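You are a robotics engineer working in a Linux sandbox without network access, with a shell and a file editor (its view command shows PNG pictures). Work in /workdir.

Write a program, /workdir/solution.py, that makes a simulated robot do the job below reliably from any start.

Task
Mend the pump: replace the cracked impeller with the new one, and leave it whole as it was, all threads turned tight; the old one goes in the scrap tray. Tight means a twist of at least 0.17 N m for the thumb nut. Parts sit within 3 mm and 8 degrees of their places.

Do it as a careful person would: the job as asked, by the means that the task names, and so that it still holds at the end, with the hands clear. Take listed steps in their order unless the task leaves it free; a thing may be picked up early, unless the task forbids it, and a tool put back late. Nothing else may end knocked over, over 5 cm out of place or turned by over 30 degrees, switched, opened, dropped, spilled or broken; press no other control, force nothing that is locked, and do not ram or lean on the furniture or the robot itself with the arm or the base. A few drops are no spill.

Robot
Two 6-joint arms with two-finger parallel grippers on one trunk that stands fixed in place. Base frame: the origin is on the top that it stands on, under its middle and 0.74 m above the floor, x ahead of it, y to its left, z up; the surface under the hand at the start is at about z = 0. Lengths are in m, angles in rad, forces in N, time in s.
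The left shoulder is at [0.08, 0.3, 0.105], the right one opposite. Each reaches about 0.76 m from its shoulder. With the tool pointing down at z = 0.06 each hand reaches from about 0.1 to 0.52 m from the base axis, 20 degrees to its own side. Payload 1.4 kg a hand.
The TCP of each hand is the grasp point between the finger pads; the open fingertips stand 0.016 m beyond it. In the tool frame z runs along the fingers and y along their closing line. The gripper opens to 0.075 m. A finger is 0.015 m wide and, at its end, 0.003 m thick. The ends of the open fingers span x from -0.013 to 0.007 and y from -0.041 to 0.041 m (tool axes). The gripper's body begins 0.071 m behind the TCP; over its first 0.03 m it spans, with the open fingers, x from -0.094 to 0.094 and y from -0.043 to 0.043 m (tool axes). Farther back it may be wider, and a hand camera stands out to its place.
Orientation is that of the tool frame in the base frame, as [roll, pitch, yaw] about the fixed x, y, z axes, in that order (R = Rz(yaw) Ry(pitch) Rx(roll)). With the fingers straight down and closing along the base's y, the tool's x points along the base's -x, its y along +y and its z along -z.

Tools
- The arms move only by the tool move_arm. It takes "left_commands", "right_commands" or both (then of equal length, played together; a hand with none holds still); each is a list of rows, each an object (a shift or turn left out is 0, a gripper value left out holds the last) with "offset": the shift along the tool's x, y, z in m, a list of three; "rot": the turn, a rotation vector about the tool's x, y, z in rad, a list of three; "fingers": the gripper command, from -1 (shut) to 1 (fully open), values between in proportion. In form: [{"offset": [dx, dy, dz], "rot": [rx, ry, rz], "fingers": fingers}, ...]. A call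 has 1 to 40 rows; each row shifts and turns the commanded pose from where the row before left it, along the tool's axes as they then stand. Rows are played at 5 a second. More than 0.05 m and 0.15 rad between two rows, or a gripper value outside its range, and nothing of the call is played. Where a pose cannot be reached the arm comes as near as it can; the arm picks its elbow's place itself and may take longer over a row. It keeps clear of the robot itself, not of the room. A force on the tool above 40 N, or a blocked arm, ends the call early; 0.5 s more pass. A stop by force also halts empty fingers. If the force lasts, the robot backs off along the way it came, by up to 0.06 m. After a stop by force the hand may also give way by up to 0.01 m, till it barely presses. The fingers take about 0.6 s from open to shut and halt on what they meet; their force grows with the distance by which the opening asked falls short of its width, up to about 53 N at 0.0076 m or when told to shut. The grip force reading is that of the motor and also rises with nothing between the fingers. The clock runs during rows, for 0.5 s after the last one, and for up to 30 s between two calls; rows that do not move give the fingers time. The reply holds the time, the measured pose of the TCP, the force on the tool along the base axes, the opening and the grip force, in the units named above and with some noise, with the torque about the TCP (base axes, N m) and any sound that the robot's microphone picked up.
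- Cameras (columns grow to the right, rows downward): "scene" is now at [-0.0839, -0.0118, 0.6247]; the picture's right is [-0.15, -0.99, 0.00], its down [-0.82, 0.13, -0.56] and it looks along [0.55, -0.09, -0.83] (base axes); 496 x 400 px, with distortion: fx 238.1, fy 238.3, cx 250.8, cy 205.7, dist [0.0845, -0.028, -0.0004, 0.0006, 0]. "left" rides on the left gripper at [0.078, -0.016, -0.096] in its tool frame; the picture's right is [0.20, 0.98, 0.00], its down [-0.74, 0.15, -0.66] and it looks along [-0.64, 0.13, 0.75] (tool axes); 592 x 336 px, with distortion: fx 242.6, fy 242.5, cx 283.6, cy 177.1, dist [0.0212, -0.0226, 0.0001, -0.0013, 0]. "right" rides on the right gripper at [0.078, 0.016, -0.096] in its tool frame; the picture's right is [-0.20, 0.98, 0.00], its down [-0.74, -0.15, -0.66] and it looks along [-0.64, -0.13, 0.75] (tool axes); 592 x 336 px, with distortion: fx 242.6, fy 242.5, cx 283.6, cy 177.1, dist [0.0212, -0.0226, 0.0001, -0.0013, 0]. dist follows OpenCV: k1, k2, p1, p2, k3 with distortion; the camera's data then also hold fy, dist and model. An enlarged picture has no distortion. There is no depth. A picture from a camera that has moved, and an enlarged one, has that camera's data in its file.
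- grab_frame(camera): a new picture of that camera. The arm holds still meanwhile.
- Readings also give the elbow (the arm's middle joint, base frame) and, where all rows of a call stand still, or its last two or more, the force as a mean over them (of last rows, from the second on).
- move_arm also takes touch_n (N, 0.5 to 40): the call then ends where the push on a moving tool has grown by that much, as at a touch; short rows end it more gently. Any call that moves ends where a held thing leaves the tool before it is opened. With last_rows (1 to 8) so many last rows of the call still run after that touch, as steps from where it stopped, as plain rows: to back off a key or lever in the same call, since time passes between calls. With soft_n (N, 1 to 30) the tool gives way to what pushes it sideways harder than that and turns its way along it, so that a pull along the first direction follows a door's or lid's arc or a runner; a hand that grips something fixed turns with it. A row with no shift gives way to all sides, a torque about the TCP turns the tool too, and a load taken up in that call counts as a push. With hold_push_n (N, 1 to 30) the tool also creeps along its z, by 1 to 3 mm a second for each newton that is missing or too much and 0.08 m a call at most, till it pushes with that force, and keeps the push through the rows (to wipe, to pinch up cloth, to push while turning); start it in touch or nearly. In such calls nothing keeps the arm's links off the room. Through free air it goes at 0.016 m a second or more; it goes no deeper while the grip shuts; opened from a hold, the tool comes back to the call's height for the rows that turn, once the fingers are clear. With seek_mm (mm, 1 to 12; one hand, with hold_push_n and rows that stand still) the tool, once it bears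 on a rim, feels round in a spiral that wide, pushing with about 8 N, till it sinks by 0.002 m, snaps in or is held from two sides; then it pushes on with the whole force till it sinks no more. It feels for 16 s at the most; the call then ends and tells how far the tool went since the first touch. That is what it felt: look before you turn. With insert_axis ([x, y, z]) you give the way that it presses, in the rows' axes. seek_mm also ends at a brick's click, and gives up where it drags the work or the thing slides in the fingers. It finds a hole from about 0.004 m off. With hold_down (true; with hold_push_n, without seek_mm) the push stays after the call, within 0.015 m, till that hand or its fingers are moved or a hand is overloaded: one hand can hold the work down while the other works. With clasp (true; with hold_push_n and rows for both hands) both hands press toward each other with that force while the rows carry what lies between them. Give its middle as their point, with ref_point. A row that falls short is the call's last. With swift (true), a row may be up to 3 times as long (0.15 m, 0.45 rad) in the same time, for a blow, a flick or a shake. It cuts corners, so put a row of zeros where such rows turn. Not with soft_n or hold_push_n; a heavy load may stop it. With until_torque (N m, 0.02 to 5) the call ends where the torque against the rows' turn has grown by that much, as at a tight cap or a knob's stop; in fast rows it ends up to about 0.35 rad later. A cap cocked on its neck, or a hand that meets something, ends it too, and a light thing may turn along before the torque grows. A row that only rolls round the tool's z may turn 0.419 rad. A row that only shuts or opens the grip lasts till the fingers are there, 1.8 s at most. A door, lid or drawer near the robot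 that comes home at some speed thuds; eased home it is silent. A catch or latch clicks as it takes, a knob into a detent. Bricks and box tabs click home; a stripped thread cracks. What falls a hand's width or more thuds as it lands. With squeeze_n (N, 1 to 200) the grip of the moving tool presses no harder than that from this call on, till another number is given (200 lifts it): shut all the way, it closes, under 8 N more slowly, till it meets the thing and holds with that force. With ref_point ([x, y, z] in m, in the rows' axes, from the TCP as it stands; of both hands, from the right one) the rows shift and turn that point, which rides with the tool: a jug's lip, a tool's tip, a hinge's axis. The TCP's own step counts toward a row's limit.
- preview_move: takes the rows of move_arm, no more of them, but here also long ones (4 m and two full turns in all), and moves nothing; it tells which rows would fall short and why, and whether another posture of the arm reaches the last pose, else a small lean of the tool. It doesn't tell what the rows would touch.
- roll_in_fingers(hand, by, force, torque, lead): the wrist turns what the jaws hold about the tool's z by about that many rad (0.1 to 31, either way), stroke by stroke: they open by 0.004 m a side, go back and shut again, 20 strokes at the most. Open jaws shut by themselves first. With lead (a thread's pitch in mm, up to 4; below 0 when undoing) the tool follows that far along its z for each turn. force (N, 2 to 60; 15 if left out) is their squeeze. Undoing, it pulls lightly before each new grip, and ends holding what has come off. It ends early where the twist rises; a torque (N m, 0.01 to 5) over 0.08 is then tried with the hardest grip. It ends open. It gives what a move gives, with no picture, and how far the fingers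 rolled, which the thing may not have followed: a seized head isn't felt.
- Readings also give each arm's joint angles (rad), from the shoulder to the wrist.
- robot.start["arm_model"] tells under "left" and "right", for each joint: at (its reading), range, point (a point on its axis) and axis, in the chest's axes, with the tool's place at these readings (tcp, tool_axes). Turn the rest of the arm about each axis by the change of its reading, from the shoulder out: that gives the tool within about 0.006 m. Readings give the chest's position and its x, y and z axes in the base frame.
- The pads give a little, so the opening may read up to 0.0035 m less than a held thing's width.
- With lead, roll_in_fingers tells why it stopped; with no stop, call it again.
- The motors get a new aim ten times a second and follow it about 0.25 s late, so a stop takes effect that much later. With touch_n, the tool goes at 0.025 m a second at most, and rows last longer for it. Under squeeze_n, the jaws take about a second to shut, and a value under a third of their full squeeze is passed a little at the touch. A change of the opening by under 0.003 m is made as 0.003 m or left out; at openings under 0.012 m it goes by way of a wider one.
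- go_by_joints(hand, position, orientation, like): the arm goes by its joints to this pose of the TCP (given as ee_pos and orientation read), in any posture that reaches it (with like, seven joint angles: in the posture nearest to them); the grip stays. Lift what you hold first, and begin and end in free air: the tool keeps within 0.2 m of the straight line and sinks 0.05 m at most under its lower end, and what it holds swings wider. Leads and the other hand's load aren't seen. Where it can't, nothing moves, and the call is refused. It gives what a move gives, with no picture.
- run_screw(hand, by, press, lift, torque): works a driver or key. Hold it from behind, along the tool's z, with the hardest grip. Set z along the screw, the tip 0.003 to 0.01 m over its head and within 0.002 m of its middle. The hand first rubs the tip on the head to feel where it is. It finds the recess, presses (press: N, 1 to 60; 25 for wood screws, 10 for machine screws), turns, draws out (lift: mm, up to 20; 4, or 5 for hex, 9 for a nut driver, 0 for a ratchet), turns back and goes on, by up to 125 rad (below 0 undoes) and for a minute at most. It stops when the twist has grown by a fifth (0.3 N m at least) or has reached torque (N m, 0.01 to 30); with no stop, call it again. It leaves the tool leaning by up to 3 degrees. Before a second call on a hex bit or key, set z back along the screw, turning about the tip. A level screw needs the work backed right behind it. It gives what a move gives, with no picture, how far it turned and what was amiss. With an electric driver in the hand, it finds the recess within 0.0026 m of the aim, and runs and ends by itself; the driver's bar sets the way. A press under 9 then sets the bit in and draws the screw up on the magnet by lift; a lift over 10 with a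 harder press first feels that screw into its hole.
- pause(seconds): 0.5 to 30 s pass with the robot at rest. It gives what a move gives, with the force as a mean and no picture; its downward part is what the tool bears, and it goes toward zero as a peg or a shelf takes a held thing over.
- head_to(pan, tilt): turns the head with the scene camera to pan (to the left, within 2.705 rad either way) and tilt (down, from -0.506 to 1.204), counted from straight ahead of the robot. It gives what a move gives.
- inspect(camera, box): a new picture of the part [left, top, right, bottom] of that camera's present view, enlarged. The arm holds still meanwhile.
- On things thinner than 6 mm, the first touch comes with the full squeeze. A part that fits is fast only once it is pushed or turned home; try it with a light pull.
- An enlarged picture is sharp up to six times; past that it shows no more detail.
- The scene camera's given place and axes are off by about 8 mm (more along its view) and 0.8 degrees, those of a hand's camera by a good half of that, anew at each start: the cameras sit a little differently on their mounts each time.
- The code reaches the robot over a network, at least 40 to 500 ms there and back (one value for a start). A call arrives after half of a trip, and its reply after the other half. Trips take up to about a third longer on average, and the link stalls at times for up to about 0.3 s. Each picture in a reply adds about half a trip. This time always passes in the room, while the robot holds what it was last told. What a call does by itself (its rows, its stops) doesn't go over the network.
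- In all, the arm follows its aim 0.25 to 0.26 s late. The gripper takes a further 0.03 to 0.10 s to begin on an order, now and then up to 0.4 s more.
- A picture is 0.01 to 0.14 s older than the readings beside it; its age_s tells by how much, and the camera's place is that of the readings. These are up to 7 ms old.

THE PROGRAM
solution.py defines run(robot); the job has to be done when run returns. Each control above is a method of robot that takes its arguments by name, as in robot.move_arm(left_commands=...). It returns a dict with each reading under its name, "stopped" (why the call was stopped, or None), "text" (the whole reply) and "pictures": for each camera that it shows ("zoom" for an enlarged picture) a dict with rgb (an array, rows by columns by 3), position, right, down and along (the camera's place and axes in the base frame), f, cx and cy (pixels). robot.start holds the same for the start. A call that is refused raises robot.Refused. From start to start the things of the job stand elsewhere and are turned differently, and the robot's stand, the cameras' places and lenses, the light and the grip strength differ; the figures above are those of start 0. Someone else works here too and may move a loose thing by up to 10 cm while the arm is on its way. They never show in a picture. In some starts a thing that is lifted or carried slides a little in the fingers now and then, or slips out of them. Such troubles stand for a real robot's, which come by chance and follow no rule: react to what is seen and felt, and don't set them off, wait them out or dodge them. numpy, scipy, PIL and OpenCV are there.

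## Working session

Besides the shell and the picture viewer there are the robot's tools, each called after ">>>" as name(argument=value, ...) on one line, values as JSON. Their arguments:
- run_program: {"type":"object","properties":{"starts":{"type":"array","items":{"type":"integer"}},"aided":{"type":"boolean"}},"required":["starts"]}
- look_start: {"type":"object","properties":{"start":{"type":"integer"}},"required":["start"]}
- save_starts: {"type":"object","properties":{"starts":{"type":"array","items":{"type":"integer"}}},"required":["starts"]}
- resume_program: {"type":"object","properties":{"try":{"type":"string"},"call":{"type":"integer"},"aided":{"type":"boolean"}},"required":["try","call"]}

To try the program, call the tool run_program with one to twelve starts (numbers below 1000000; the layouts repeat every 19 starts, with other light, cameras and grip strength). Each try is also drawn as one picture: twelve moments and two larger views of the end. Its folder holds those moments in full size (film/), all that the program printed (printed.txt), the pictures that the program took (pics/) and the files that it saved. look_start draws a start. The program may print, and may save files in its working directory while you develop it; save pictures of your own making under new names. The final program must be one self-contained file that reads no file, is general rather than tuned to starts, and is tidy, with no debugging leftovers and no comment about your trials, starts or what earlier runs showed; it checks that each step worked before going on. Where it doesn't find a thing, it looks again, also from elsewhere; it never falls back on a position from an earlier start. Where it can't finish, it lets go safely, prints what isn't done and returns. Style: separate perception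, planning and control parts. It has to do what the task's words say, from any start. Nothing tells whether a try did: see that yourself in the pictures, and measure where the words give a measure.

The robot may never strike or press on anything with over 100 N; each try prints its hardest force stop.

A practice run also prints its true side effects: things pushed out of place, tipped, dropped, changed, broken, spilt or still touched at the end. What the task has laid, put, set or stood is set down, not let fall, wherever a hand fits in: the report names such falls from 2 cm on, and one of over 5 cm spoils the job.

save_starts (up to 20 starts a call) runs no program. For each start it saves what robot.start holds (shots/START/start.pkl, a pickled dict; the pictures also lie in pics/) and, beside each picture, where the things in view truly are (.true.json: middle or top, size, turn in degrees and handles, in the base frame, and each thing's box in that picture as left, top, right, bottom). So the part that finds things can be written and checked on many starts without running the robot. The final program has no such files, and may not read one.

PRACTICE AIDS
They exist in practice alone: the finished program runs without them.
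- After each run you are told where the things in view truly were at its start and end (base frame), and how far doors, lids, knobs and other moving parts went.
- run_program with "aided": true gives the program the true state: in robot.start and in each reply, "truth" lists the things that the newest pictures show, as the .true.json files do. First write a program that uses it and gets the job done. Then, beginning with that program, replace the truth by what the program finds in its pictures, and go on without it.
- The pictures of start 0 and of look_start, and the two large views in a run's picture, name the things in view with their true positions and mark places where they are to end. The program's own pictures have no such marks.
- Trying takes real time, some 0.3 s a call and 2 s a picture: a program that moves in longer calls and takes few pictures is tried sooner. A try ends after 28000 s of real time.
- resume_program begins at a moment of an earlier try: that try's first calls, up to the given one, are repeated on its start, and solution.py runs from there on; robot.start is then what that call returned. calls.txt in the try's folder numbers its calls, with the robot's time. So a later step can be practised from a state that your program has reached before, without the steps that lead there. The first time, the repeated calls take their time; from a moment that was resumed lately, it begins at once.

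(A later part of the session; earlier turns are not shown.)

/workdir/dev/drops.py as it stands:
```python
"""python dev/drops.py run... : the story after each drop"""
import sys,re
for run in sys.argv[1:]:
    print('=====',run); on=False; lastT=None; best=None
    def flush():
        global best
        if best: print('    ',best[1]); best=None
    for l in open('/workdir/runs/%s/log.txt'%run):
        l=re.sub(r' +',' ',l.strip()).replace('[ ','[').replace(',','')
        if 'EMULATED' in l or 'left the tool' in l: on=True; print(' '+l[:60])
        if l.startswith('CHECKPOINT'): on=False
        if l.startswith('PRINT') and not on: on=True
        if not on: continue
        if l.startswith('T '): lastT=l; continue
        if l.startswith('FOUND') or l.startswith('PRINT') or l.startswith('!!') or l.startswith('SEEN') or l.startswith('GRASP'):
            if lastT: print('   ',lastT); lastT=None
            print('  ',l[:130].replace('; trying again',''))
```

```bash
cd /workdir && wc -l src/*.py && python dev/drops.py 032_start70 032_start64 | cut -c1-200 | head -90
```

```text
   128 src/1_geometry.py
   644 src/2_perception.py
   218 src/3_planning.py
   246 src/4_control.py
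   759 src/5_job.py
   122 src/harness.py
  2117 total
===== 032_start70
 EMULATED DROP
    T new impeller (0.126 0.0 0.018) -95.0 132
   PRINT the new impeller slipped out of the fingers
   FOUND head 17 0.96 [104.5 0.5 33.8] lean 132 to -5
   SEEN l True 18 0.88 [99.1 2.3 31.8] lean 132 to -6
   SEEN l True 19 0.24 [97.3 -0.2 30.8] lean 132 to -5
    T new impeller (0.126 0.0 0.019) -94.0 132
   GRASP l True 0.0456 [110.8 -0.1 32.3] lean 149 to -179
    T new impeller (0.181 -0.05 0.019) -67.0 0
   SEEN l True 27 0.88 [172.3 -52.4 2.5] lean 0 to 111
 EMULATED DROP
    T new impeller (0.215 -0.067 0.018) 45.0 132
   PRINT the new impeller slipped out of the fingers
   FOUND right 35 0.99 [209.1 -53.8 30.3] lean 132 to -95
   SEEN r True 36 0.87 [211.2 -53.2 29.2] lean 132 to -94
   SEEN r True 37 0.25 [211.4 -52.9 29.0] lean 132 to -95
   GRASP r True 0.0493 [209.2 -68.1 28.2] lean 134 to 86
    T new impeller (0.185 -0.033 0.019) -14.0 0
   SEEN r True 45 0.91 [181.2 -33.9 -0.4] lean 1 to 140
 EMULATED DROP
    T new impeller (0.229 -0.127 0.018) -62.0 132
   PRINT the new impeller slipped out of the fingers
   FOUND right 52 0.84 [206.2 -125.0 27.8] lean 132 to -20
   SEEN r True 57 0.47 [212.2 -126.9 35.0] lean 132 to -21
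   SEEN r True 64 0.34 [231.3 -132.8 24.3] lean 48 to 159
    T new impeller (0.229 -0.133 0.019) -64.0 137
   GRASP r False 0.0 [213.1 -125.3 55.0] lean 165 to 153
    T new impeller (0.229 -0.126 0.018) -62.0 132
   SEEN r True 71 0.85 [207.7 -122.4 30.3] lean 131 to -22
   SEEN r True 74 0.30 [222.2 -127.4 13.9] lean 47 to 159
    T new impeller (0.23 -0.126 0.018) -58.0 132
   GRASP r False 0.0 [204.0 -119.8 45.0] lean 164 to 159
    T new impeller (0.23 -0.126 0.018) -59.0 132
   SEEN r True 81 0.88 [208.4 -122.7 29.7] lean 132 to -19
   SEEN r True 84 0.68 [230.1 -133.5 23.4] lean 48 to 162
    T new impeller (0.235 -0.132 0.019) 28.0 132
   GRASP r False 0.0003 [209.1 -128.4 53.5] lean 164 to 156
    T new impeller (0.235 -0.132 0.018) 27.0 132
   PRINT the new impeller could not be picked up
   FOUND right 94 0.76 [228.3 -134.3 48.4] lean 131 to 68
   SEEN r True 99 0.94 [221.0 -147.1 32.2] lean 131 to 68
   SEEN r True 100 0.44 [222.4 -147.0 30.5] lean 133 to 68
    T thumb nut (0.309 -0.084 0.084) -90.0 0
   SEEN r True 107 0.88 [221.4 -146.7 30.5] lean 132 to 68
   SEEN r True 108 0.45 [221.6 -146.2 30.3] lean 133 to 68
   SEEN r True 115 0.90 [221.3 -146.5 30.3] lean 132 to 69
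   SEEN r True 116 0.46 [221.6 -146.0 30.0] lean 132 to 69
   PRINT the new impeller could not be picked up
   FOUND right 126 0.74 [228.1 -134.8 47.6] lean 131 to 68
   SEEN r True 131 0.93 [221.7 -147.2 31.5] lean 132 to 69
   SEEN r True 132 0.86 [222.8 -147.2 30.0] lean 132 to 68
   SEEN r True 133 0.88 [222.2 -147.5 30.5] lean 132 to 68
   SEEN r True 134 0.47 [221.9 -146.3 30.3] lean 132 to 68
   SEEN r True 141 0.89 [221.7 -146.2 30.3] lean 132 to 68
   SEEN r True 142 0.46 [222.6 -146.7 30.1] lean 133 to 68
   PRINT the new impeller could not be picked up
   FOUND right 152 0.74 [227.8 -135.4 46.6] lean 131 to 68
   SEEN r True 157 0.93 [221.9 -146.7 31.8] lean 132 to 68
   SEEN r True 158 0.85 [222.1 -146.2 30.7] lean 132 to 68
   SEEN r True 161 0.88 [222.2 -146.6 30.4] lean 132 to 68
   SEEN r True 162 0.43 [222.9 -146.8 30.2] lean 132 to 68
   SEEN r True 169 0.88 [222.8 -146.8 30.4] lean 133 to 68
   SEEN r True 170 0.46 [222.8 -146.6 30.2] lean 132 to 68
   PRINT the new impeller could not be picked up
   FOUND right 180 0.76 [227.8 -135.3 46.9] lean 131 to 68
   SEEN r True 185 0.91 [221.9 -146.9 31.5] lean 132 to 68
   SEEN r True 186 0.44 [222.8 -146.7 30.2] lean 133 to 68
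   SEEN r True 193 0.88 [222.0 -146.7 30.1] lean 132 to 68
   SEEN r True 194 0.45 [222.1 -145.9 30.1] lean 132 to 68
   SEEN r True 201 0.91 [221.3 -146.2 30.4] lean 132 to 69
   SEEN r True 202 0.44 [221.9 -146.0 30.4] lean 132 to 68
   PRINT the new impeller could not be picked up
   FOUND right 215 0.71 [226.7 -134.7 12.9] lean 49 to -112
   SEEN r True 217 0.34 [222.7 -145.2 28.8] lean 133 to 67
   SEEN r True 224 0.42 [222.0 -146.0 30.3] lean 132 to 68
   SEEN r True 231 0.87 [221.4 -146.1 30.2] lean 132 to 69
   SEEN r True 232 0.46 [221.9 -145.9 29.9] lean 133 to 68
   SEEN r True 239 0.88 [221.9 -146.5 30.6] lean 133 to 69
   SEEN r True 240 0.46 [222.6 -146.8 30.3] lean 132 to 68
    T thumb nut (0.31 -0.084 0.084) -89.0 0
   PRINT the new impeller could not be picked up
   FOUND right 253 0.73 [226.6 -134.9 12.6] lean 49 to -112
   SEEN r True 255 0.47 [223.0 -145.5 29.2] lean 131 to 65
   SEEN r True 262 0.45 [222.1 -145.7 30.1] lean 132 to 68
    T thumb nut (0.309 -0.084 0.084) -89.0 0
   SEEN r True 269 0.88 [222.1 -146.2 30.6] lean 132 to 69
   SEEN r True 270 0.45 [222.6 -146.0 30.1] lean 133 to 68
   SEEN r True 277 0.87 [221.8 -146.1 30.4] lean 132 to 69
   SEEN r True 278 0.49 [222.3 -145.7 30.1] lean 132 to 69
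```

```bash
cd /workdir && cat src/5_job.py | sed -n 1,420p
```

```text
# ======================================================================================
# The bench: what is where, and how to find out
# ======================================================================================

class Bench:
    """The pump's pose defines the frame in which the arms, once calibrated on it, and all things stand."""

    def __init__(self, robot):
        self.head, self.arms = Head(robot), [Arm(robot, side) for side in ("left", "right")]
        self.nuts = [Nut(f"thumb nut {k + 1}", stud) for k, stud in enumerate(STUDS)]
        self.cover, self.tray = Cover("cover"), Tray("scrap tray")
        self.old, self.new = Impeller("cracked impeller"), NewImpeller("new impeller", fitted=False)
        self.parts = self.nuts + [self.cover, self.old, self.new]
        self.pump = self.leaflet = None

    def other(self, arm):
        return self.arms[arm is self.arms[0]]

    def in_pump(self, part, z):
        """A part's pose on its axis in the pump, turned as it was built in."""
        return self.pump @ placed(*part.axis[:2], z, VANE_ANGLE * isinstance(part, Impeller))

    def standing(self):
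        """The parts whose places are known and which are not in a hand."""
        return [part for part in self.parts if part.pose is not None and all(arm.holds is not part for arm in self.arms)]

    def pump_shape(self, leave_out=None):
        """The pump as it stands now; a part that is being worked on only hides what is behind it."""
        closed = self.cover.fitted or self.cover.pose is None or leave_out is self.cover
        shape = board_shape() if closed else board_shape() + flange_shape()
        for nut in self.nuts:
            if not nut.fitted and nut is not leave_out:
                shape += stud_shape(COVER_TOP if closed else FLANGE).mapped(shift=nut.axis)
        for part in self.parts:
            if part.fitted:
                seated = part.seated.mapped(shift=part.axis + (part.seat if part.pose is None else part.pose[2, 3]) * UP)
                if part is leave_out or isinstance(part, Impeller):
                    seated = Shape(posts=seated.posts)
                shape += seated.loosened() if part is self.cover else seated
        return shape

    def pump_blocks(self):
        """The board, the hose stubs, the body and the flange."""
        return [Block.standing(self.pump, BOARD_TOP + 0.002, BOARD_HALF), Block.standing(self.pump, 0.062, (0.014, 0.087)),
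                Block.standing(self.pump, 0.06, radius=0.04), Block.standing(raised(self.pump, 0.058), 0.014, radius=0.05)]

    def blocks(self, arm, leave_out=(), pump=True):
        """What an arm has to keep clear of while the other one is at home."""
        found = [Block(self.leaflet @ turned([0, LEAFLET_LEAN, 0]) @ pose((0.05, 0, 0.15)), (0.05, 0.21, 0.15)),
                 Block(backed(self.other(arm).home, 0.13), (0.1, 0.055, 0.15)), Block.standing(np.eye(4), 1.0, radius=0.05)]
        found += [Block.standing(placed(*each.chain.foot[:2]), 0.15, radius=0.07) for each in self.arms]
        if self.tray.pose is not None:
            found += [Block.standing(self.tray.pose @ placed(*side * axis * (TRAY_HALF - 0.002)), TRAY_TOP, TRAY_HALF * (1 - axis) + 0.002)
                      for axis in np.eye(2) for side in (1, -1)]
        if pump:
            found += self.pump_blocks() + [Block.standing(self.pump @ pose(stud), STUD_TIP, radius=0.005) for stud in STUDS]
        for part in self.standing():
            if part not in leave_out and (pump or not part.fitted):
                found += [Block.standing(part.pose, top, radius=radius) for radius, _, top in part.tiers]
        return found

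    def ground(self, spots):
        """Points of the table, lifted onto the tray's floor, the pump's board or the pump where they lie under these."""
        local = apply(inverse(self.pump), spots)[..., :2]
        heights = BOARD_TOP * np.all(np.abs(local) < BOARD_HALF, axis=-1)
        heights[np.linalg.norm(local, axis=-1) < 0.05] = COVER_TOP if self.cover.fitted else FLANGE
        if self.tray.pose is not None:
            heights[self.tray.contains(spots)] = TRAY_FLOOR
        return spots + heights[..., None] * UP

    def past_others(self, view, thing, T):
        """The view with all left out that is in front of a thing at pose T."""
        solids = [apply(self.pump, solid) for solid in pump_solids()]
        solids += [solid for part in self.standing() if part is not thing for solid in part.solids(part.pose)]
        middle = thing.middle(T)
        return view.covering([solid for solid in solids if solid[:, 2].min() > middle[2] or solid[:, 2].max() > middle[2]
                              and apart(view.pose, pose(solid.mean(0))) < apart(view.pose, pose(middle))])

    def old_in_tray(self):
        middle = self.old.middle(self.old.pose)
        return self.tray.contains(ring(0.02, 0, 8) + middle).all() and middle[2] < TRAY_TOP + 0.004

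    # ---- looking from the head

    def find_pump(self):
        """Finds the leaflet, whose drawings would mislead, and then the pump; levels the head's camera on it."""
        stray = (0.03, 0.03, 0.015, 0.014, 0.014)
        for view in self.head.glances():
            guess, = sweep_grid(view, leaflet_shape(), grid(TABLE, 0.012), np.radians(np.arange(-60, 61, 4)), 1)
            leaflet = locate(view, leaflet_shape(), guess, 0.015, spread=(0.02, 0.02, 0.008, 0.014, 0.014, 0.1)).pose
            for guess in blobs(view.covering([apply(leaflet, LEAFLET)]), YELLOW, grid(TABLE, 0.00625), COVER_TOP, 3):
                zoom = self.head.look(apply(guess, drum(0.12, 0, 0.06)))
                cover = locate(zoom, cover_shape(), raised(guess, FLANGE), 0.04, 0.01, spread=stray + (1e-3,))
                fit = locate(zoom, self.pump_shape(), raised(cover.pose, -FLANGE), 0.003, yaws=np.radians(np.arange(0, 360, 5)), spread=stray + (30,))
                if fit.support > 0.4:
                    self.pump = self.head.level(fit.pose)
                    view.pose = view.pose @ self.head.mount
                    self.leaflet = locate(view, leaflet_shape(), placed(*leaflet[:2, 3], 0, heading(leaflet[:3, 0])), 0.03,
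                                          spread=(0.03, 0.03, 0.002, 0.004, 0.004, 0.1)).pose
                    return
        raise Trouble("the pump cannot be found")

    # ---- looking from either camera

    def landmarks(self, thing, afar):
        """The solids of all that could be taken for a thing but is known to be something else."""
        solids = [apply(self.leaflet, LEAFLET), drum(0.06, 0, 0.1)] + [apply(self.pump, drum(0.05, SEAT, FLANGE))] * afar
        solids += [box((0.045, 0.11), 0, 0.01) + arm.chain.foot * (1, 1, 0) for arm in self.arms]
        return solids + [solid for part in self.standing() if part is not thing
                         for solid in part.solids(part.pose) if afar or np.ptp(solid[:, 2]) > 0.0045]

    def believable(self, thing, fit):
        """Whether a search may take a fit for the thing: it has to be better where one has misled before."""
        misled = sum(apart(fit.pose, decoy) < 0.012 for decoy in thing.decoys)
        return fit.support > thing.convincing + 0.15 * misled and clearance(thing.middle(fit.pose), self.pump_blocks()) > 0

    def spot(self, camera, thing, area):
        """Looks for a thing in an area; tells whether it is found."""
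        afar = camera is self.head
        known = self.landmarks(thing, afar)

        def look(points):
            view = camera.look(points).covering(known)
            return view if afar else camera.past_load(view)
        overview = look(grid(area, 0.02))
        for guess in thing.candidates(overview, area, np.array if thing is self.tray else self.ground):
            if unit(overview.pose[:3, 3] - guess[:3, 3])[2] > 0.45:
                view = self.past_others(look(thing.bounds(guess, 0.035)), thing, guess)
                fit = thing.recognise(view, guess[:3, 3], (0.03, 0.0005, 0.004) if afar else (0.03, 0.01, 0.06))
                if self.believable(thing, fit):
                    thing.pose = fit.pose
                    return True
        return False

    # ---- looking from a hand

    def sight_pump(self, arm, leave_out=None, span=0.006):
        """Calibrates an arm on the pump where it stands; gives the picture with its camera put right."""
        strays = [solid for part in self.standing() if not part.fitted and part is not leave_out for solid in part.solids(part.pose)]
        for span in (span, 0.02, 0.04):
            rings = [ring(0.061 + span, 0.06), ring(0.046 + span, 0.1)] + [ring(0.1, BOARD_TOP)] * (self.cover in (arm.holds, leave_out))
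            view = arm.look(apply(self.pump, np.vstack(rings)))
            fit = locate(arm.past_load(view).covering(strays), self.pump_shape(leave_out), self.pump, span,
                         0.6 * span * (span > 0.01), spread=arm.uncertainty(self.pump, span))
            if fit.support > 0.45 and fit.count > (40 if span > 0.01 else 15):
                arm.correct(self.pump @ inverse(fit.pose) @ arm.pose)
                view.pose = arm.pose @ arm.mount
                return view
        raise Trouble("the pump was not recognised from the hand")

    def gauge(self, arm, part, span=0.004):
        """Measures how high a part stands on its axis in the pump; tells whether it is on that axis."""
        guess = pose(self.in_pump(part, part.pose[2, 3])[:3, 3], levelled(part.pose)[:3, :3])
        fit = locate(self.sight_pump(arm, part), part.seated, guess, span,
                     spread=(0.0003, 0.0003, 1.5 * span, 0.005, 0.005, 0.1 if isinstance(part, Impeller) else 1e-3))
        convincing = fit.support > (0.35 if isinstance(part, Nut) else 0.65)
        if not convincing or apart(fit.pose, guess) > 0.003 or fit.pose[2, 3] < part.seat - 0.003:
            return False
        part.pose = pose(self.in_pump(part, fit.pose[2, 3])[:3, 3], levelled(fit.pose)[:3, :3])
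        return True

    def regard(self, arm, thing, span, any_turn=False):
        """Measures a standing thing from close by; tells whether it is, or is hidden, about where it was."""
        view = self.past_others(arm.past_load(arm.look(thing.bounds(thing.pose, span + 0.008))), thing, thing.pose)
        if thing.share_shown(view, thing.pose) < 0.3:
            return True
        spread = (0.02, 0.003, 0.01)
        fit = thing.measure(view, thing.pose, span, spread, any_turn)
        there = fit.support > (0.3 if tipped(thing.pose) else 0.45)
        if thing.upset:
            fit = thing.recognise(view, self.ground(thing.middle(thing.pose)[None] * (1, 1, 0))[0], spread, [fit])
        if fit.support > 0.45:
            thing.pose = fit.pose
        return there or fit.support > 0.45

    def regard_grip(self, arm, view=None):
        """Measures how the held part sits in the fingers."""
        part = arm.holds
        guess = arm.pose @ part.grip
        squash = (part.grip[1, :3], min((arm.opening + 0.0011) / part.width, 1)) if part.soft else None
        view = view or arm.look(part.bounds(guess, 0.015))
        for span, tilt in ((0.003, 0.03), (0.012, 0.15)):
            fit = part.measure(view, guess, span, (span, span, tilt), squash=squash)
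            if fit.support > 0.55:
                part.grip = inverse(arm.pose) @ fit.pose
                return

    def sight_load(self, arm):
        """Measures the held part against the pump; where it hides the pump, the last calibration stands."""
        view = None
        with contextlib.suppress(Trouble):
            view = self.sight_pump(arm)
        self.regard_grip(arm, view)


# ======================================================================================
# Handling: moving about, searching, picking, placing and mating
# ======================================================================================

VIEWING_HEIGHT = 0.14


def around(spot, reach=0.14):
    return spot[:2] - reach, spot[:2] + reach


class Handling(Bench):
    def __init__(self, robot):
        super().__init__(robot)
        self.away = []

    # ---- moving about

    def load_points(self, arm):
        points = hand_points(arm.opening)
        return np.vstack([points, arm.holds.bounds(arm.holds.grip)]) if arm.holds else points

    def travel(self, arm, goal, opening=None, leave_out=()):
        """Takes an arm to a tool pose over everything in between; the other arm makes way first."""
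        self.go_home(self.other(arm))
        self.away = [arm]
        points = self.load_points(arm) if opening is None else np.vstack([hand_points(arm.opening), hand_points(opening)])
        arm.resync()
        if not arm.glide(*route(arm.chain, arm.q, goal, points, self.blocks(arm, leave_out)), opening=opening):
            raise Trouble(f"the {arm.side} arm is blocked")

    def go_home(self, arm):
        if arm in self.away:
            self.travel(arm, arm.home)
            self.away = []

    def clear_hands(self):
        for arm in self.arms:
            self.go_home(arm)

    def reach_cost(self, arm, position):
        return best_grasp(arm.chain, position, 0.01, hand_points(0.04), self.blocks(arm, pump=False)[:1])[1]

    def arm_for(self, *positions):
        return min(self.arms, key=lambda arm: sum(self.reach_cost(arm, position) + np.linalg.norm(position - arm.chain.foot)
                                                  for position in positions))

    def meet_pump(self, arm):
        """An arm's first look at the pump, from a safe distance."""
        if not arm.find_camera():
            raise Trouble(f"the fingers were not recognised in the {arm.side} camera")
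        centre = self.pump[:3, 3]
        for aside, height in ((0.04, 0.145), (0.08, 0.135), (0.01, 0.16)):
            spot = centre + aside * unit((arm.chain.foot - centre) * (1, 1, 0)) + height * UP
            self.travel(arm, best_grasp(arm.chain, spot, 0, hand_points(WIDEST), self.blocks(arm))[0])
            with contextlib.suppress(Trouble):
                self.sight_pump(arm, span=0.035)
                return self.sight_pump(arm)
        raise Trouble(f"the pump was not recognised from the {arm.side} hand")

    # ---- searching

    def hand_views(self, near):
        """Choices of tool poses for each further look, with the spot looked at: round the pump's foot and over the table."""
        centre, yaws = self.pump[:3, 3], np.arange(12) * np.pi / 6
        places = sorted(grid(((0.17, -0.3), (0.45, 0.31)), 0.12).reshape(-1, 3), key=lambda place: np.linalg.norm(place - near))
        table = [([pointing_down(place + VIEWING_HEIGHT * UP, yaw) for yaw in yaws], place) for place in places[:9]]
        pump = [([pointing_down(centre + VIEWING_HEIGHT * UP, yaw) @ pose((0.05, 0, 0))], centre) for yaw in yaws[::2]]
        return table[:2] + pump + table[2:]

    def lookouts(self, near, arm):
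        """Brings the cameras to one view after another; yields each with the area it shows."""
        if arm:
            yield arm, around(near, 0.2)
        self.clear_hands()
        yield self.head, around(near) if arm else TABLE
        views = self.hand_views(near)
        for choices, place in views:
            plans = {arm: best_pose(arm.chain, choices, 0, self.load_points(arm), self.blocks(arm)) for arm in self.arms}
            arm = min(plans, key=lambda arm: plans[arm][1] + (arm not in self.away))
            if plans[arm][1] < 20:
                self.travel(arm, plans[arm][0])
                yield arm, around(place)
        self.clear_hands()
        for _ in self.head.glances():
            for _, place in views[::4]:
                yield self.head, around(place)

    def on_its_axis(self, arm, part):
        """Looks whether a lost part sits on its axis in the pump, as when it has fallen back."""
        last, part.pose, part.fitted = levelled(part.pose), None, False
        above = self.in_pump(part, VIEWING_HEIGHT)[:3, 3]
        self.travel(arm, best_grasp(arm.chain, above, 0, hand_points(WIDEST), self.blocks(arm))[0], WIDEST)
        part.pose = pose(self.in_pump(part, (part.seat + part.entry) / 2)[:3, 3], last[:3, :3])
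        with contextlib.suppress(Trouble):
            if self.gauge(arm, part, 0.014):
                part.fitted = part.pose[2, 3] < part.entry - part.bite
                return True
        return False

    def search(self, thing, arm=None):
        """Finds a thing whose place is not known; arm is the one that has just missed it."""
        last = self.pump if thing.pose is None else thing.pose
        if isinstance(thing, Part) and arm and self.on_its_axis(arm, thing):
            return
        thing.pose, thing.upset = None, arm is not None
        if not any(self.spot(camera, thing, area) for camera, area in self.lookouts(last[:3, 3], arm)):
            raise Trouble(f"the {thing.name} cannot be found")
        if thing.marks:
            thing.pose = thing.pose @ placed(0, 0, 0, thing.period * round(gap(thing.pose, last)[5] / thing.period))

    # ---- picking and placing

    def close_on(self, arm, part, squeeze=None):
        """Shuts the fingers on a part; tells whether they met it."""
        arm.shut(squeeze or part.squeeze)
        if not part.least_width < arm.opening < part.width + 0.003:
            return False
        if part.period is None and not tipped(part.pose):
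            part.pose = placed(*apply(part.pose, part.waist * UP) - part.waist * UP, tool_yaw(arm.pose))
        arm.holds, part.grip = part, inverse(arm.pose) @ part.pose
        part.grip[1, 3] = -part.grip[1, 2] * part.waist
        return True

    def grip(self, arm, part, goal, opening, squeeze=None):
        """Lowers the open fingers round a part that stands under them and shuts them; else backs off."""
        above = backed(goal, part.headroom + 0.004)
        if np.linalg.norm(gap(arm.pose, above)[:3]) > 0.004:
            arm.move(above, opening=opening)
        arm.settle(arm.chain, above, (0.0018, 0.0018, 0.005, 0.02, 0.02, 0.05), tries=4)
        if arm.move(goal, 0.006) and arm.pose[2, 3] < goal[2, 3] + 0.01:
            arm.settle(arm.chain, goal, (0.0025, 0.0025, 0.002, 0.02, 0.02, 0.05), tries=3)
        if abs(arm.pose[2, 3] - goal[2, 3]) < 0.004 and self.close_on(arm, part, squeeze):
            return True
        self.release(arm, part, opening)
        return False

    def release(self, arm, part, opening=None):
        """Opens the fingers round a part and rises from it."""
        arm.let_go(opening or part.open_width)
        arm.move(raised(arm.chain.upright(arm.pose), part.headroom + 0.012), 0.012)

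    def take_from_pump(self, arm, part, roll, opening, squeeze=None):
        """Grips a part that sits in the pump."""
        goal = arm.chain.tool_at(part.grasp_point(), roll)
        self.travel(arm, raised(goal, part.headroom + 0.01), opening)
        for _ in range(3):
            self.sight_pump(arm)
            if self.grip(arm, part, goal, opening, squeeze):
                return
        raise Lost(part, arm, "could not be gripped")

    def plan_grasp(self, arm, part, extra=lambda T: 0.0):
        """The best tool pose for gripping a loose part, and its cost; extra is a further cost of each pose."""
        blocks = self.blocks(arm, [part])
        return best_pose(arm.chain, grasps(arm.chain, part), 0.04, hand_points(part.open_width), blocks,
                         lambda T: extra(T) + awkwardness(T, part, blocks))

    def approach(self, arm, part, extra):
        """Brings the open fingers in two steps to just short of a loose part, looking at it; gives the grasp."""
        for length, span in ((0.04, 0.02), (part.headroom + 0.008, 0.005)):
            goal, cost = self.plan_grasp(arm, part, extra)
            if cost - extra(goal) > 45:
                raise Lost(part, arm, "is seen where it cannot be gripped")
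            self.travel(arm, backed(goal, length), part.open_width, [part] * (span < 0.01))
            if not self.regard(arm, part, span, any_turn=span > 0.01):
                raise Lost(part, arm, "is no longer where it stood")
        return min(grasps(arm.chain, part), key=lambda T: np.linalg.norm(gap(T, goal)))

    def pick_up(self, arm, part, extra=lambda T: 0.0):
        """Grips a loose part and lifts it a little."""
        try:
            if not any(self.grip(arm, part, self.approach(arm, part, extra), part.open_width) for _ in range(3)):
                raise Lost(part, arm, "could not be picked up")
        except Lost:
            part.decoys.append(part.pose)
            raise
        part.decoys = []
        arm.move(backed(arm.pose, 0.015))

    def fetch(self, arm, part, extra=lambda T: 0.0):
        """Picks a part up with the tool pointing straight down."""
        self.put_aside(arm, part)
        self.pick_up(arm, part, lambda T: extra(T) + 100 * leaning(T))
        if tipped(part.pose):
            raise Trouble(f"the {part.name} was not standing upright")

    def resting_place(self, part, arms):
        """A free place on the table, near the pump and in easy reach of these arms."""
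        spots = grid(((0.15, -0.33), (0.45, 0.34)), 0.015).reshape(-1, 3)
        blocks = self.blocks(arms[0], [part])
        room = np.min([block.distance(spots + 0.002 * UP) for block in blocks], axis=0) - part.radius
        offset = spots - self.pump[:3, 3]
        costs = np.linalg.norm(offset, axis=1) + 0.3 * offset[:, 0].clip(0) + 2 * (0.045 - room).clip(0) + 20 * (0.02 - room).clip(0)
        costs += self.tray.contains(spots)
        for arm in arms:
            reach = np.linalg.norm((spots - arm.chain.foot)[:, :2], axis=1)
            costs += 3 * (0.2 - reach).clip(0) + 3 * (reach - 0.38).clip(0)

        def full_cost(k):
            return costs[k] + 0.05 * sum(best_grasp(arm.chain, spots[k] + part.hold_at * UP, 0.04, hand_points(part.open_width),
                                                    self.blocks(arm, [part]))[1] for arm in arms)
        return spots[min(np.argsort(costs)[:12], key=full_cost)]

    def carry_over(self, arm, spot, height):
        """Brings the held part to a height above a spot; gives the pose in which it would rest there."""
        part = arm.holds
        choices = [arm.chain.tool_at(spot + part.hold_at * UP, roll) @ righting(part) for roll in ROLLS]
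        choices = [part.resting(spot, (tool @ part.grip)[:3, :3]) @ inverse(part.grip) for tool in choices]
        tool, _ = best_pose(arm.chain, choices, 0.04, hand_points(part.open_width), self.blocks(arm))
        self.travel(arm, raised(tool, height))
        return tool @ part.grip

    def set_down(self, arm, spot):
        """Stands the held part on a spot, feeling for the surface, and sees that it stays there."""
        part = arm.holds
        goal = self.carry_over(arm, spot, 0.02)
        self.regard_grip(arm)
        arm.move(raised(goal, 0.004) @ inverse(part.grip), 0.006)
        arm.slide(arm.chain.carrying(part.grip), raised(goal, -0.012), most_force=4)
        T = arm.pose @ part.grip
        self.release(arm, part)
        part.pose = part.resting(np.r_[part.middle(T)[:2], spot[2]], levelled(T)[:3, :3])
```

```bash
cd /workdir && cat src/3_planning.py
```

```text
# ======================================================================================
# Planning: kinematics, obstacles, grasps and routes
# ======================================================================================

SHOULDER, WRIST_PITCH = 1, 3
MOST_ROLL = 2.0  # how far the tool may turn either way from pointing away from its arm's foot
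ROLLS = np.linspace(-1.9, 1.9, 21)


def leaning(T):
    """Whether a tool pose is meant to lean, rather than to point straight down."""
    return lean(T) < np.pi - 0.15


class Chain:
    """The kinematics of one arm."""

    def __init__(self, model, chest):
        self.joints = [i for i, axis in enumerate(model["axis"]) if np.linalg.norm(axis) > 0.5]
        self.rest, points, axes, limits = (np.array(model[key], float)[self.joints] for key in ("at", "point", "axis", "range"))
        self.points, self.axes = points, unit(axes)
        self.low, self.high = limits.T
        self.tip = pose(model["tcp"], Rotation.from_matrix(np.array(model["tool_axes"]).T).as_matrix())
        self.root = chest

    def corrected(self, shift, offsets):
        """The same arm with its foot shifted and constant offsets on its joints."""
        chain = copy.copy(self)
        chain.root, chain.rest = shift @ self.root, self.rest - offsets
        return chain

    def carrying(self, grip):
        """The same arm ending in a part that sits at this pose in the tool's frame."""
        chain = copy.copy(self)
        chain.tip = self.tip @ grip
        return chain

    @property
    def foot(self):
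        return apply(self.root, self.points[0])

    def pose_and_jacobian(self, q):
        T, axes, points = self.root, [], []
        for axis, point, R in zip(self.axes, self.points, turn(self.axes * (q - self.rest)[:, None])):
            axes.append(T[:3, :3] @ axis)
            points.append(apply(T, point))
            T = T @ pose(point - R @ point, R)
        T = T @ self.tip
        return T, np.r_[np.cross(axes, T[:3, 3] - points).T, np.transpose(axes)]

    def pose(self, q):
        return self.pose_and_jacobian(q)[0]

    def solve(self, goal, seed, margin=0.02):
        """Joint angles for a pose. At a joint's limit the place is kept and the tool leans."""
        weights = np.array([1, 1, 1, 0.02, 0.02, 0.02])
        low, high = self.low + margin, self.high - margin
        q = np.clip(seed, low, high)
        for _ in range(25):
            T, J = self.pose_and_jacobian(q)
            J, miss, free = J * weights[:, None], gap(T, goal) * weights, np.ones(6)
            for _ in range(2):
                A = J * free
                step = np.linalg.solve(A.T @ A + 1e-7 * np.eye(6), A.T @ miss)
                free = free * ~(((q <= low) & (step < 0)) | ((q >= high) & (step > 0)))
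                if free.all():
                    break
            q = np.clip(q + step * min(1, 0.4 / (np.abs(step).max() + 1e-12)), low, high)
            if np.abs(step).max() < 1e-4:
                break
        return q

    def follow(self, poses, seed):
        path = [seed]
        for T in poses:
            path.append(self.solve(T, path[-1]))
        return np.array(path[1:])

    def tool_at(self, position, roll):
        """The tool pointing down at a position, turned by roll from facing away from the foot."""
        return pointing_down(position, heading(position - self.foot) + roll)

    def roll_of(self, T):
        return wrap(tool_yaw(T) - heading(T[:3, 3] - self.foot))

    def upright(self, T):
        return self.tool_at(T[:3, 3], self.roll_of(T))

    def sweep(self, start, end, pace=0.04, turn_pace=0.35):
        """Tool poses along a straight line, roll and lean changing evenly; the last is the end itself."""
        first, last = (np.r_[T[:3, 3], self.roll_of(T), leaning(T) * gap(np.eye(4), inverse(self.upright(T)) @ T)[3:]]
                       for T in (start, end))
        count = int(np.ceil(max(np.linalg.norm((last - first)[:3]) / pace, np.linalg.norm((last - first)[3:]) / turn_pace, 1e-3)))
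        return [self.tool_at(at[:3], at[3]) @ turned(at[4:]) for at in np.linspace(first, last, count + 1)[1:-1]] + [end]


class Block:
    """A box about a pose, its sides rounded out by a radius: a drum where the box has no width."""

    def __init__(self, T, half, radius=0.0):
        self.inward, self.half, self.radius = inverse(T), np.array(half), radius

    @classmethod
    def standing(cls, T, height, half=(0, 0), radius=0.0):
        return cls(T @ pose(height / 2 * UP), (*half, height / 2), radius)

    def distance(self, points):
        beyond = np.abs(apply(self.inward, points)) - self.half
        aside = np.linalg.norm(beyond[..., :2].clip(0), axis=-1) + beyond[..., :2].max(-1).clip(None, 0) - self.radius
        return np.hypot(aside.clip(0), beyond[..., 2].clip(0)) + np.maximum(aside, beyond[..., 2]).clip(None, 0)


def clearance(points, blocks):
    return min([block.distance(points).min() for block in blocks] + [1.0])


def hand_points(opening):
    """Points over the fingers, the gripper's body and its camera, in the tool's frame."""
    points = []
    for z in np.linspace(0.016, -0.068, 8):
        depth = 0.016 - z
        thickness = 0.0024 + 0.18 * depth + 0.2 * max(depth - 0.028, 0)
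        across = np.linspace(0.007, -0.0064 - 0.684 * depth, 3)
        points += [(x, side * (opening / 2 + y), z) for x in across for side in (1, -1) for y in (0, thickness)]
    points += itertools.product(np.linspace(-0.094, 0.105, 11), np.linspace(-0.043, 0.043, 5), (-0.071, -0.11))
    points += itertools.product((-0.094, 0.0), (-0.05, 0.05), (-0.15, -0.2))
    return np.array(points)


def lean_needed(chain, T):
    """How far the tool must depart from a pose to get there, in rad; a missed place counts heavily."""
    miss = gap(chain.pose(chain.solve(T, ready_angles(chain, T), margin=0.04)), T)
    return np.linalg.norm(miss[3:]) + 50 * np.linalg.norm(miss[:3])


def ready_angles(chain, T):
    """A seed for solving: the arm's starting posture, swung and rolled toward a pose."""
    q = (chain.low + chain.high) / 2
    q[1:5] = 0.44, 1.3, 1.4, 1.565
    q[0] = heading(T[:3, 3] - chain.foot) * np.sign(chain.axes[0, 2])
    q[5] = chain.roll_of(T) * np.sign(chain.axes[5, 2])
    return q


def grasp_cost(chain, T, rise, points, blocks):
    """How bad it is to work at a tool pose and draw back from it: out of reach, or close to things."""
    room = min(clearance(apply(backed(T, length), points), blocks) for length in (0, rise))
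    unreached = lean_needed(chain, T) + 0.3 * lean_needed(chain, backed(T, rise))
    cramped = 200 * max(0.02 - room, 0) ** 2 / 0.02 + 1000 * max(0.004 - room, 0) + 50 * (room < -0.006)
    return 100 * unreached + cramped + 10 * (abs(chain.roll_of(T)) > MOST_ROLL + 0.01)


def best_pose(chain, choices, rise, points, blocks, extra=lambda T: 0.0):
    """The best among some tool poses, and its cost."""
    costs = [grasp_cost(chain, T, rise, points, blocks) + extra(T) + 0.05 * abs(chain.roll_of(T)) for T in choices]
    return choices[np.argmin(costs)], min(costs)


def best_grasp(chain, position, rise, points, blocks):
    """The best tool pose pointing down at a position, and its cost."""
    return best_pose(chain, [chain.tool_at(position, roll) for roll in ROLLS], rise, points, blocks)


def grasps(chain, part):
    """Tool poses that have the fingers on both sides of a part's waist, however it lies."""
    waist, length = apply(part.pose, part.waist * UP), part.hold_at - part.waist
    yaws, leans = heading(waist - chain.foot) + ROLLS, np.linspace(-part.most_lean, part.most_lean, 7)
    if tipped(part.pose):
        yaws, length = np.r_[yaws, heading(part.pose[:3, 2]) + np.array([0, np.pi])], min(length, 0.0105)
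    return [backed(pointing_down(waist, yaw) @ turned([0, angle, 0]), length) for yaw in yaws for angle in leans]


def awkwardness(T, part, blocks):
    """The cost of a grasp that leans, has to lean to stand the part up, is crosswise or cannot see the part."""
    axis, eye = part.pose[:3, 2] @ T[:3, :3], apply(backed(T, 0.02), (0.078, 0, -0.096))
    hidden = clearance(np.linspace(eye, apply(part.pose, part.waist * UP), 30)[:-3], blocks) < 0.005
    angles = np.pi - lean(T), np.pi - lean(inverse(T) @ part.pose)
    crosswise = 10 * abs(axis[1]) + 20 * (abs(axis[1]) > 0.2)
    return 1.5 * np.square(angles).sum() + (crosswise if tipped(part.pose) else 3 * leaning(T)) + 2 * hidden


def righting(part):
    """The lean of the tool that brings the held part upright, or as near to it as may be."""
    return turned(unit(np.cross(UP, part.grip[:3, 2])) * min(np.pi - lean(part.grip), part.most_lean))


def stroke_range(chain, position, rise, points, blocks):
    """The widest span of roll to turn through at a position; at its ends the tool can rise upright."""
    rolls = np.linspace(-MOST_ROLL, MOST_ROLL, 29)
    poses = [chain.tool_at(position, roll) for roll in rolls]
    passable = [lean_needed(chain, T) < 0.13 and clearance(apply(T, points), blocks) > 0.008 for T in poses]
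    spans = [[rolls[k] for k in span if lean_needed(chain, raised(poses[k], rise)) < 0.02]
             for good, span in itertools.groupby(range(len(rolls)), passable.__getitem__) if good]
    return max([(span[0], span[-1]) for span in spans if span] + [(0, 0)], key=lambda ends: ends[1] - ends[0])


def route(chain, q, goal, points, blocks, margin=0.014):
    """Legs of tool poses that rise, cross over the blocks as low as is safe, and come down on the goal."""
    start = chain.pose(q)
    lowest = max(start[2, 3], goal[2, 3])
    best = None
    for height, bow in itertools.product(lowest + np.arange(0, 0.16, 0.008), (0, 0.05, 0.1)):
        first, last = (chain.tool_at(np.r_[T[:2, 3], height], chain.roll_of(T)) for T in (start, goal))
        middle = (first[:3, 3] + last[:3, 3]) / 2 - (bow, 0, 0)
        middle = chain.tool_at(middle, (chain.roll_of(first) + chain.roll_of(last)) / 2)
        corners = [first, middle, last] if bow else [first, last]
        fine = [T for A, B in zip(corners, corners[1:]) for T in chain.sweep(A, B, 0.01, 0.12)]
        room = clearance(np.array([apply(T, points) for T in [first] + fine]), blocks)
        merit = min(room, margin) - 0.02 * bow - 0.03 * (height - lowest)
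        if best is None or merit > best[0]:
            best = merit, corners
        if room >= margin and not bow:
            break
    corners = [T for T in best[1] if all(leaning(end) or np.linalg.norm(gap(T, end)[:3]) > 0.003 for end in (start, goal))]
    corners = [start] + corners + [goal]
    return [chain.sweep(A, B, 0.03, 0.3) for A, B in zip(corners, corners[1:])]
```

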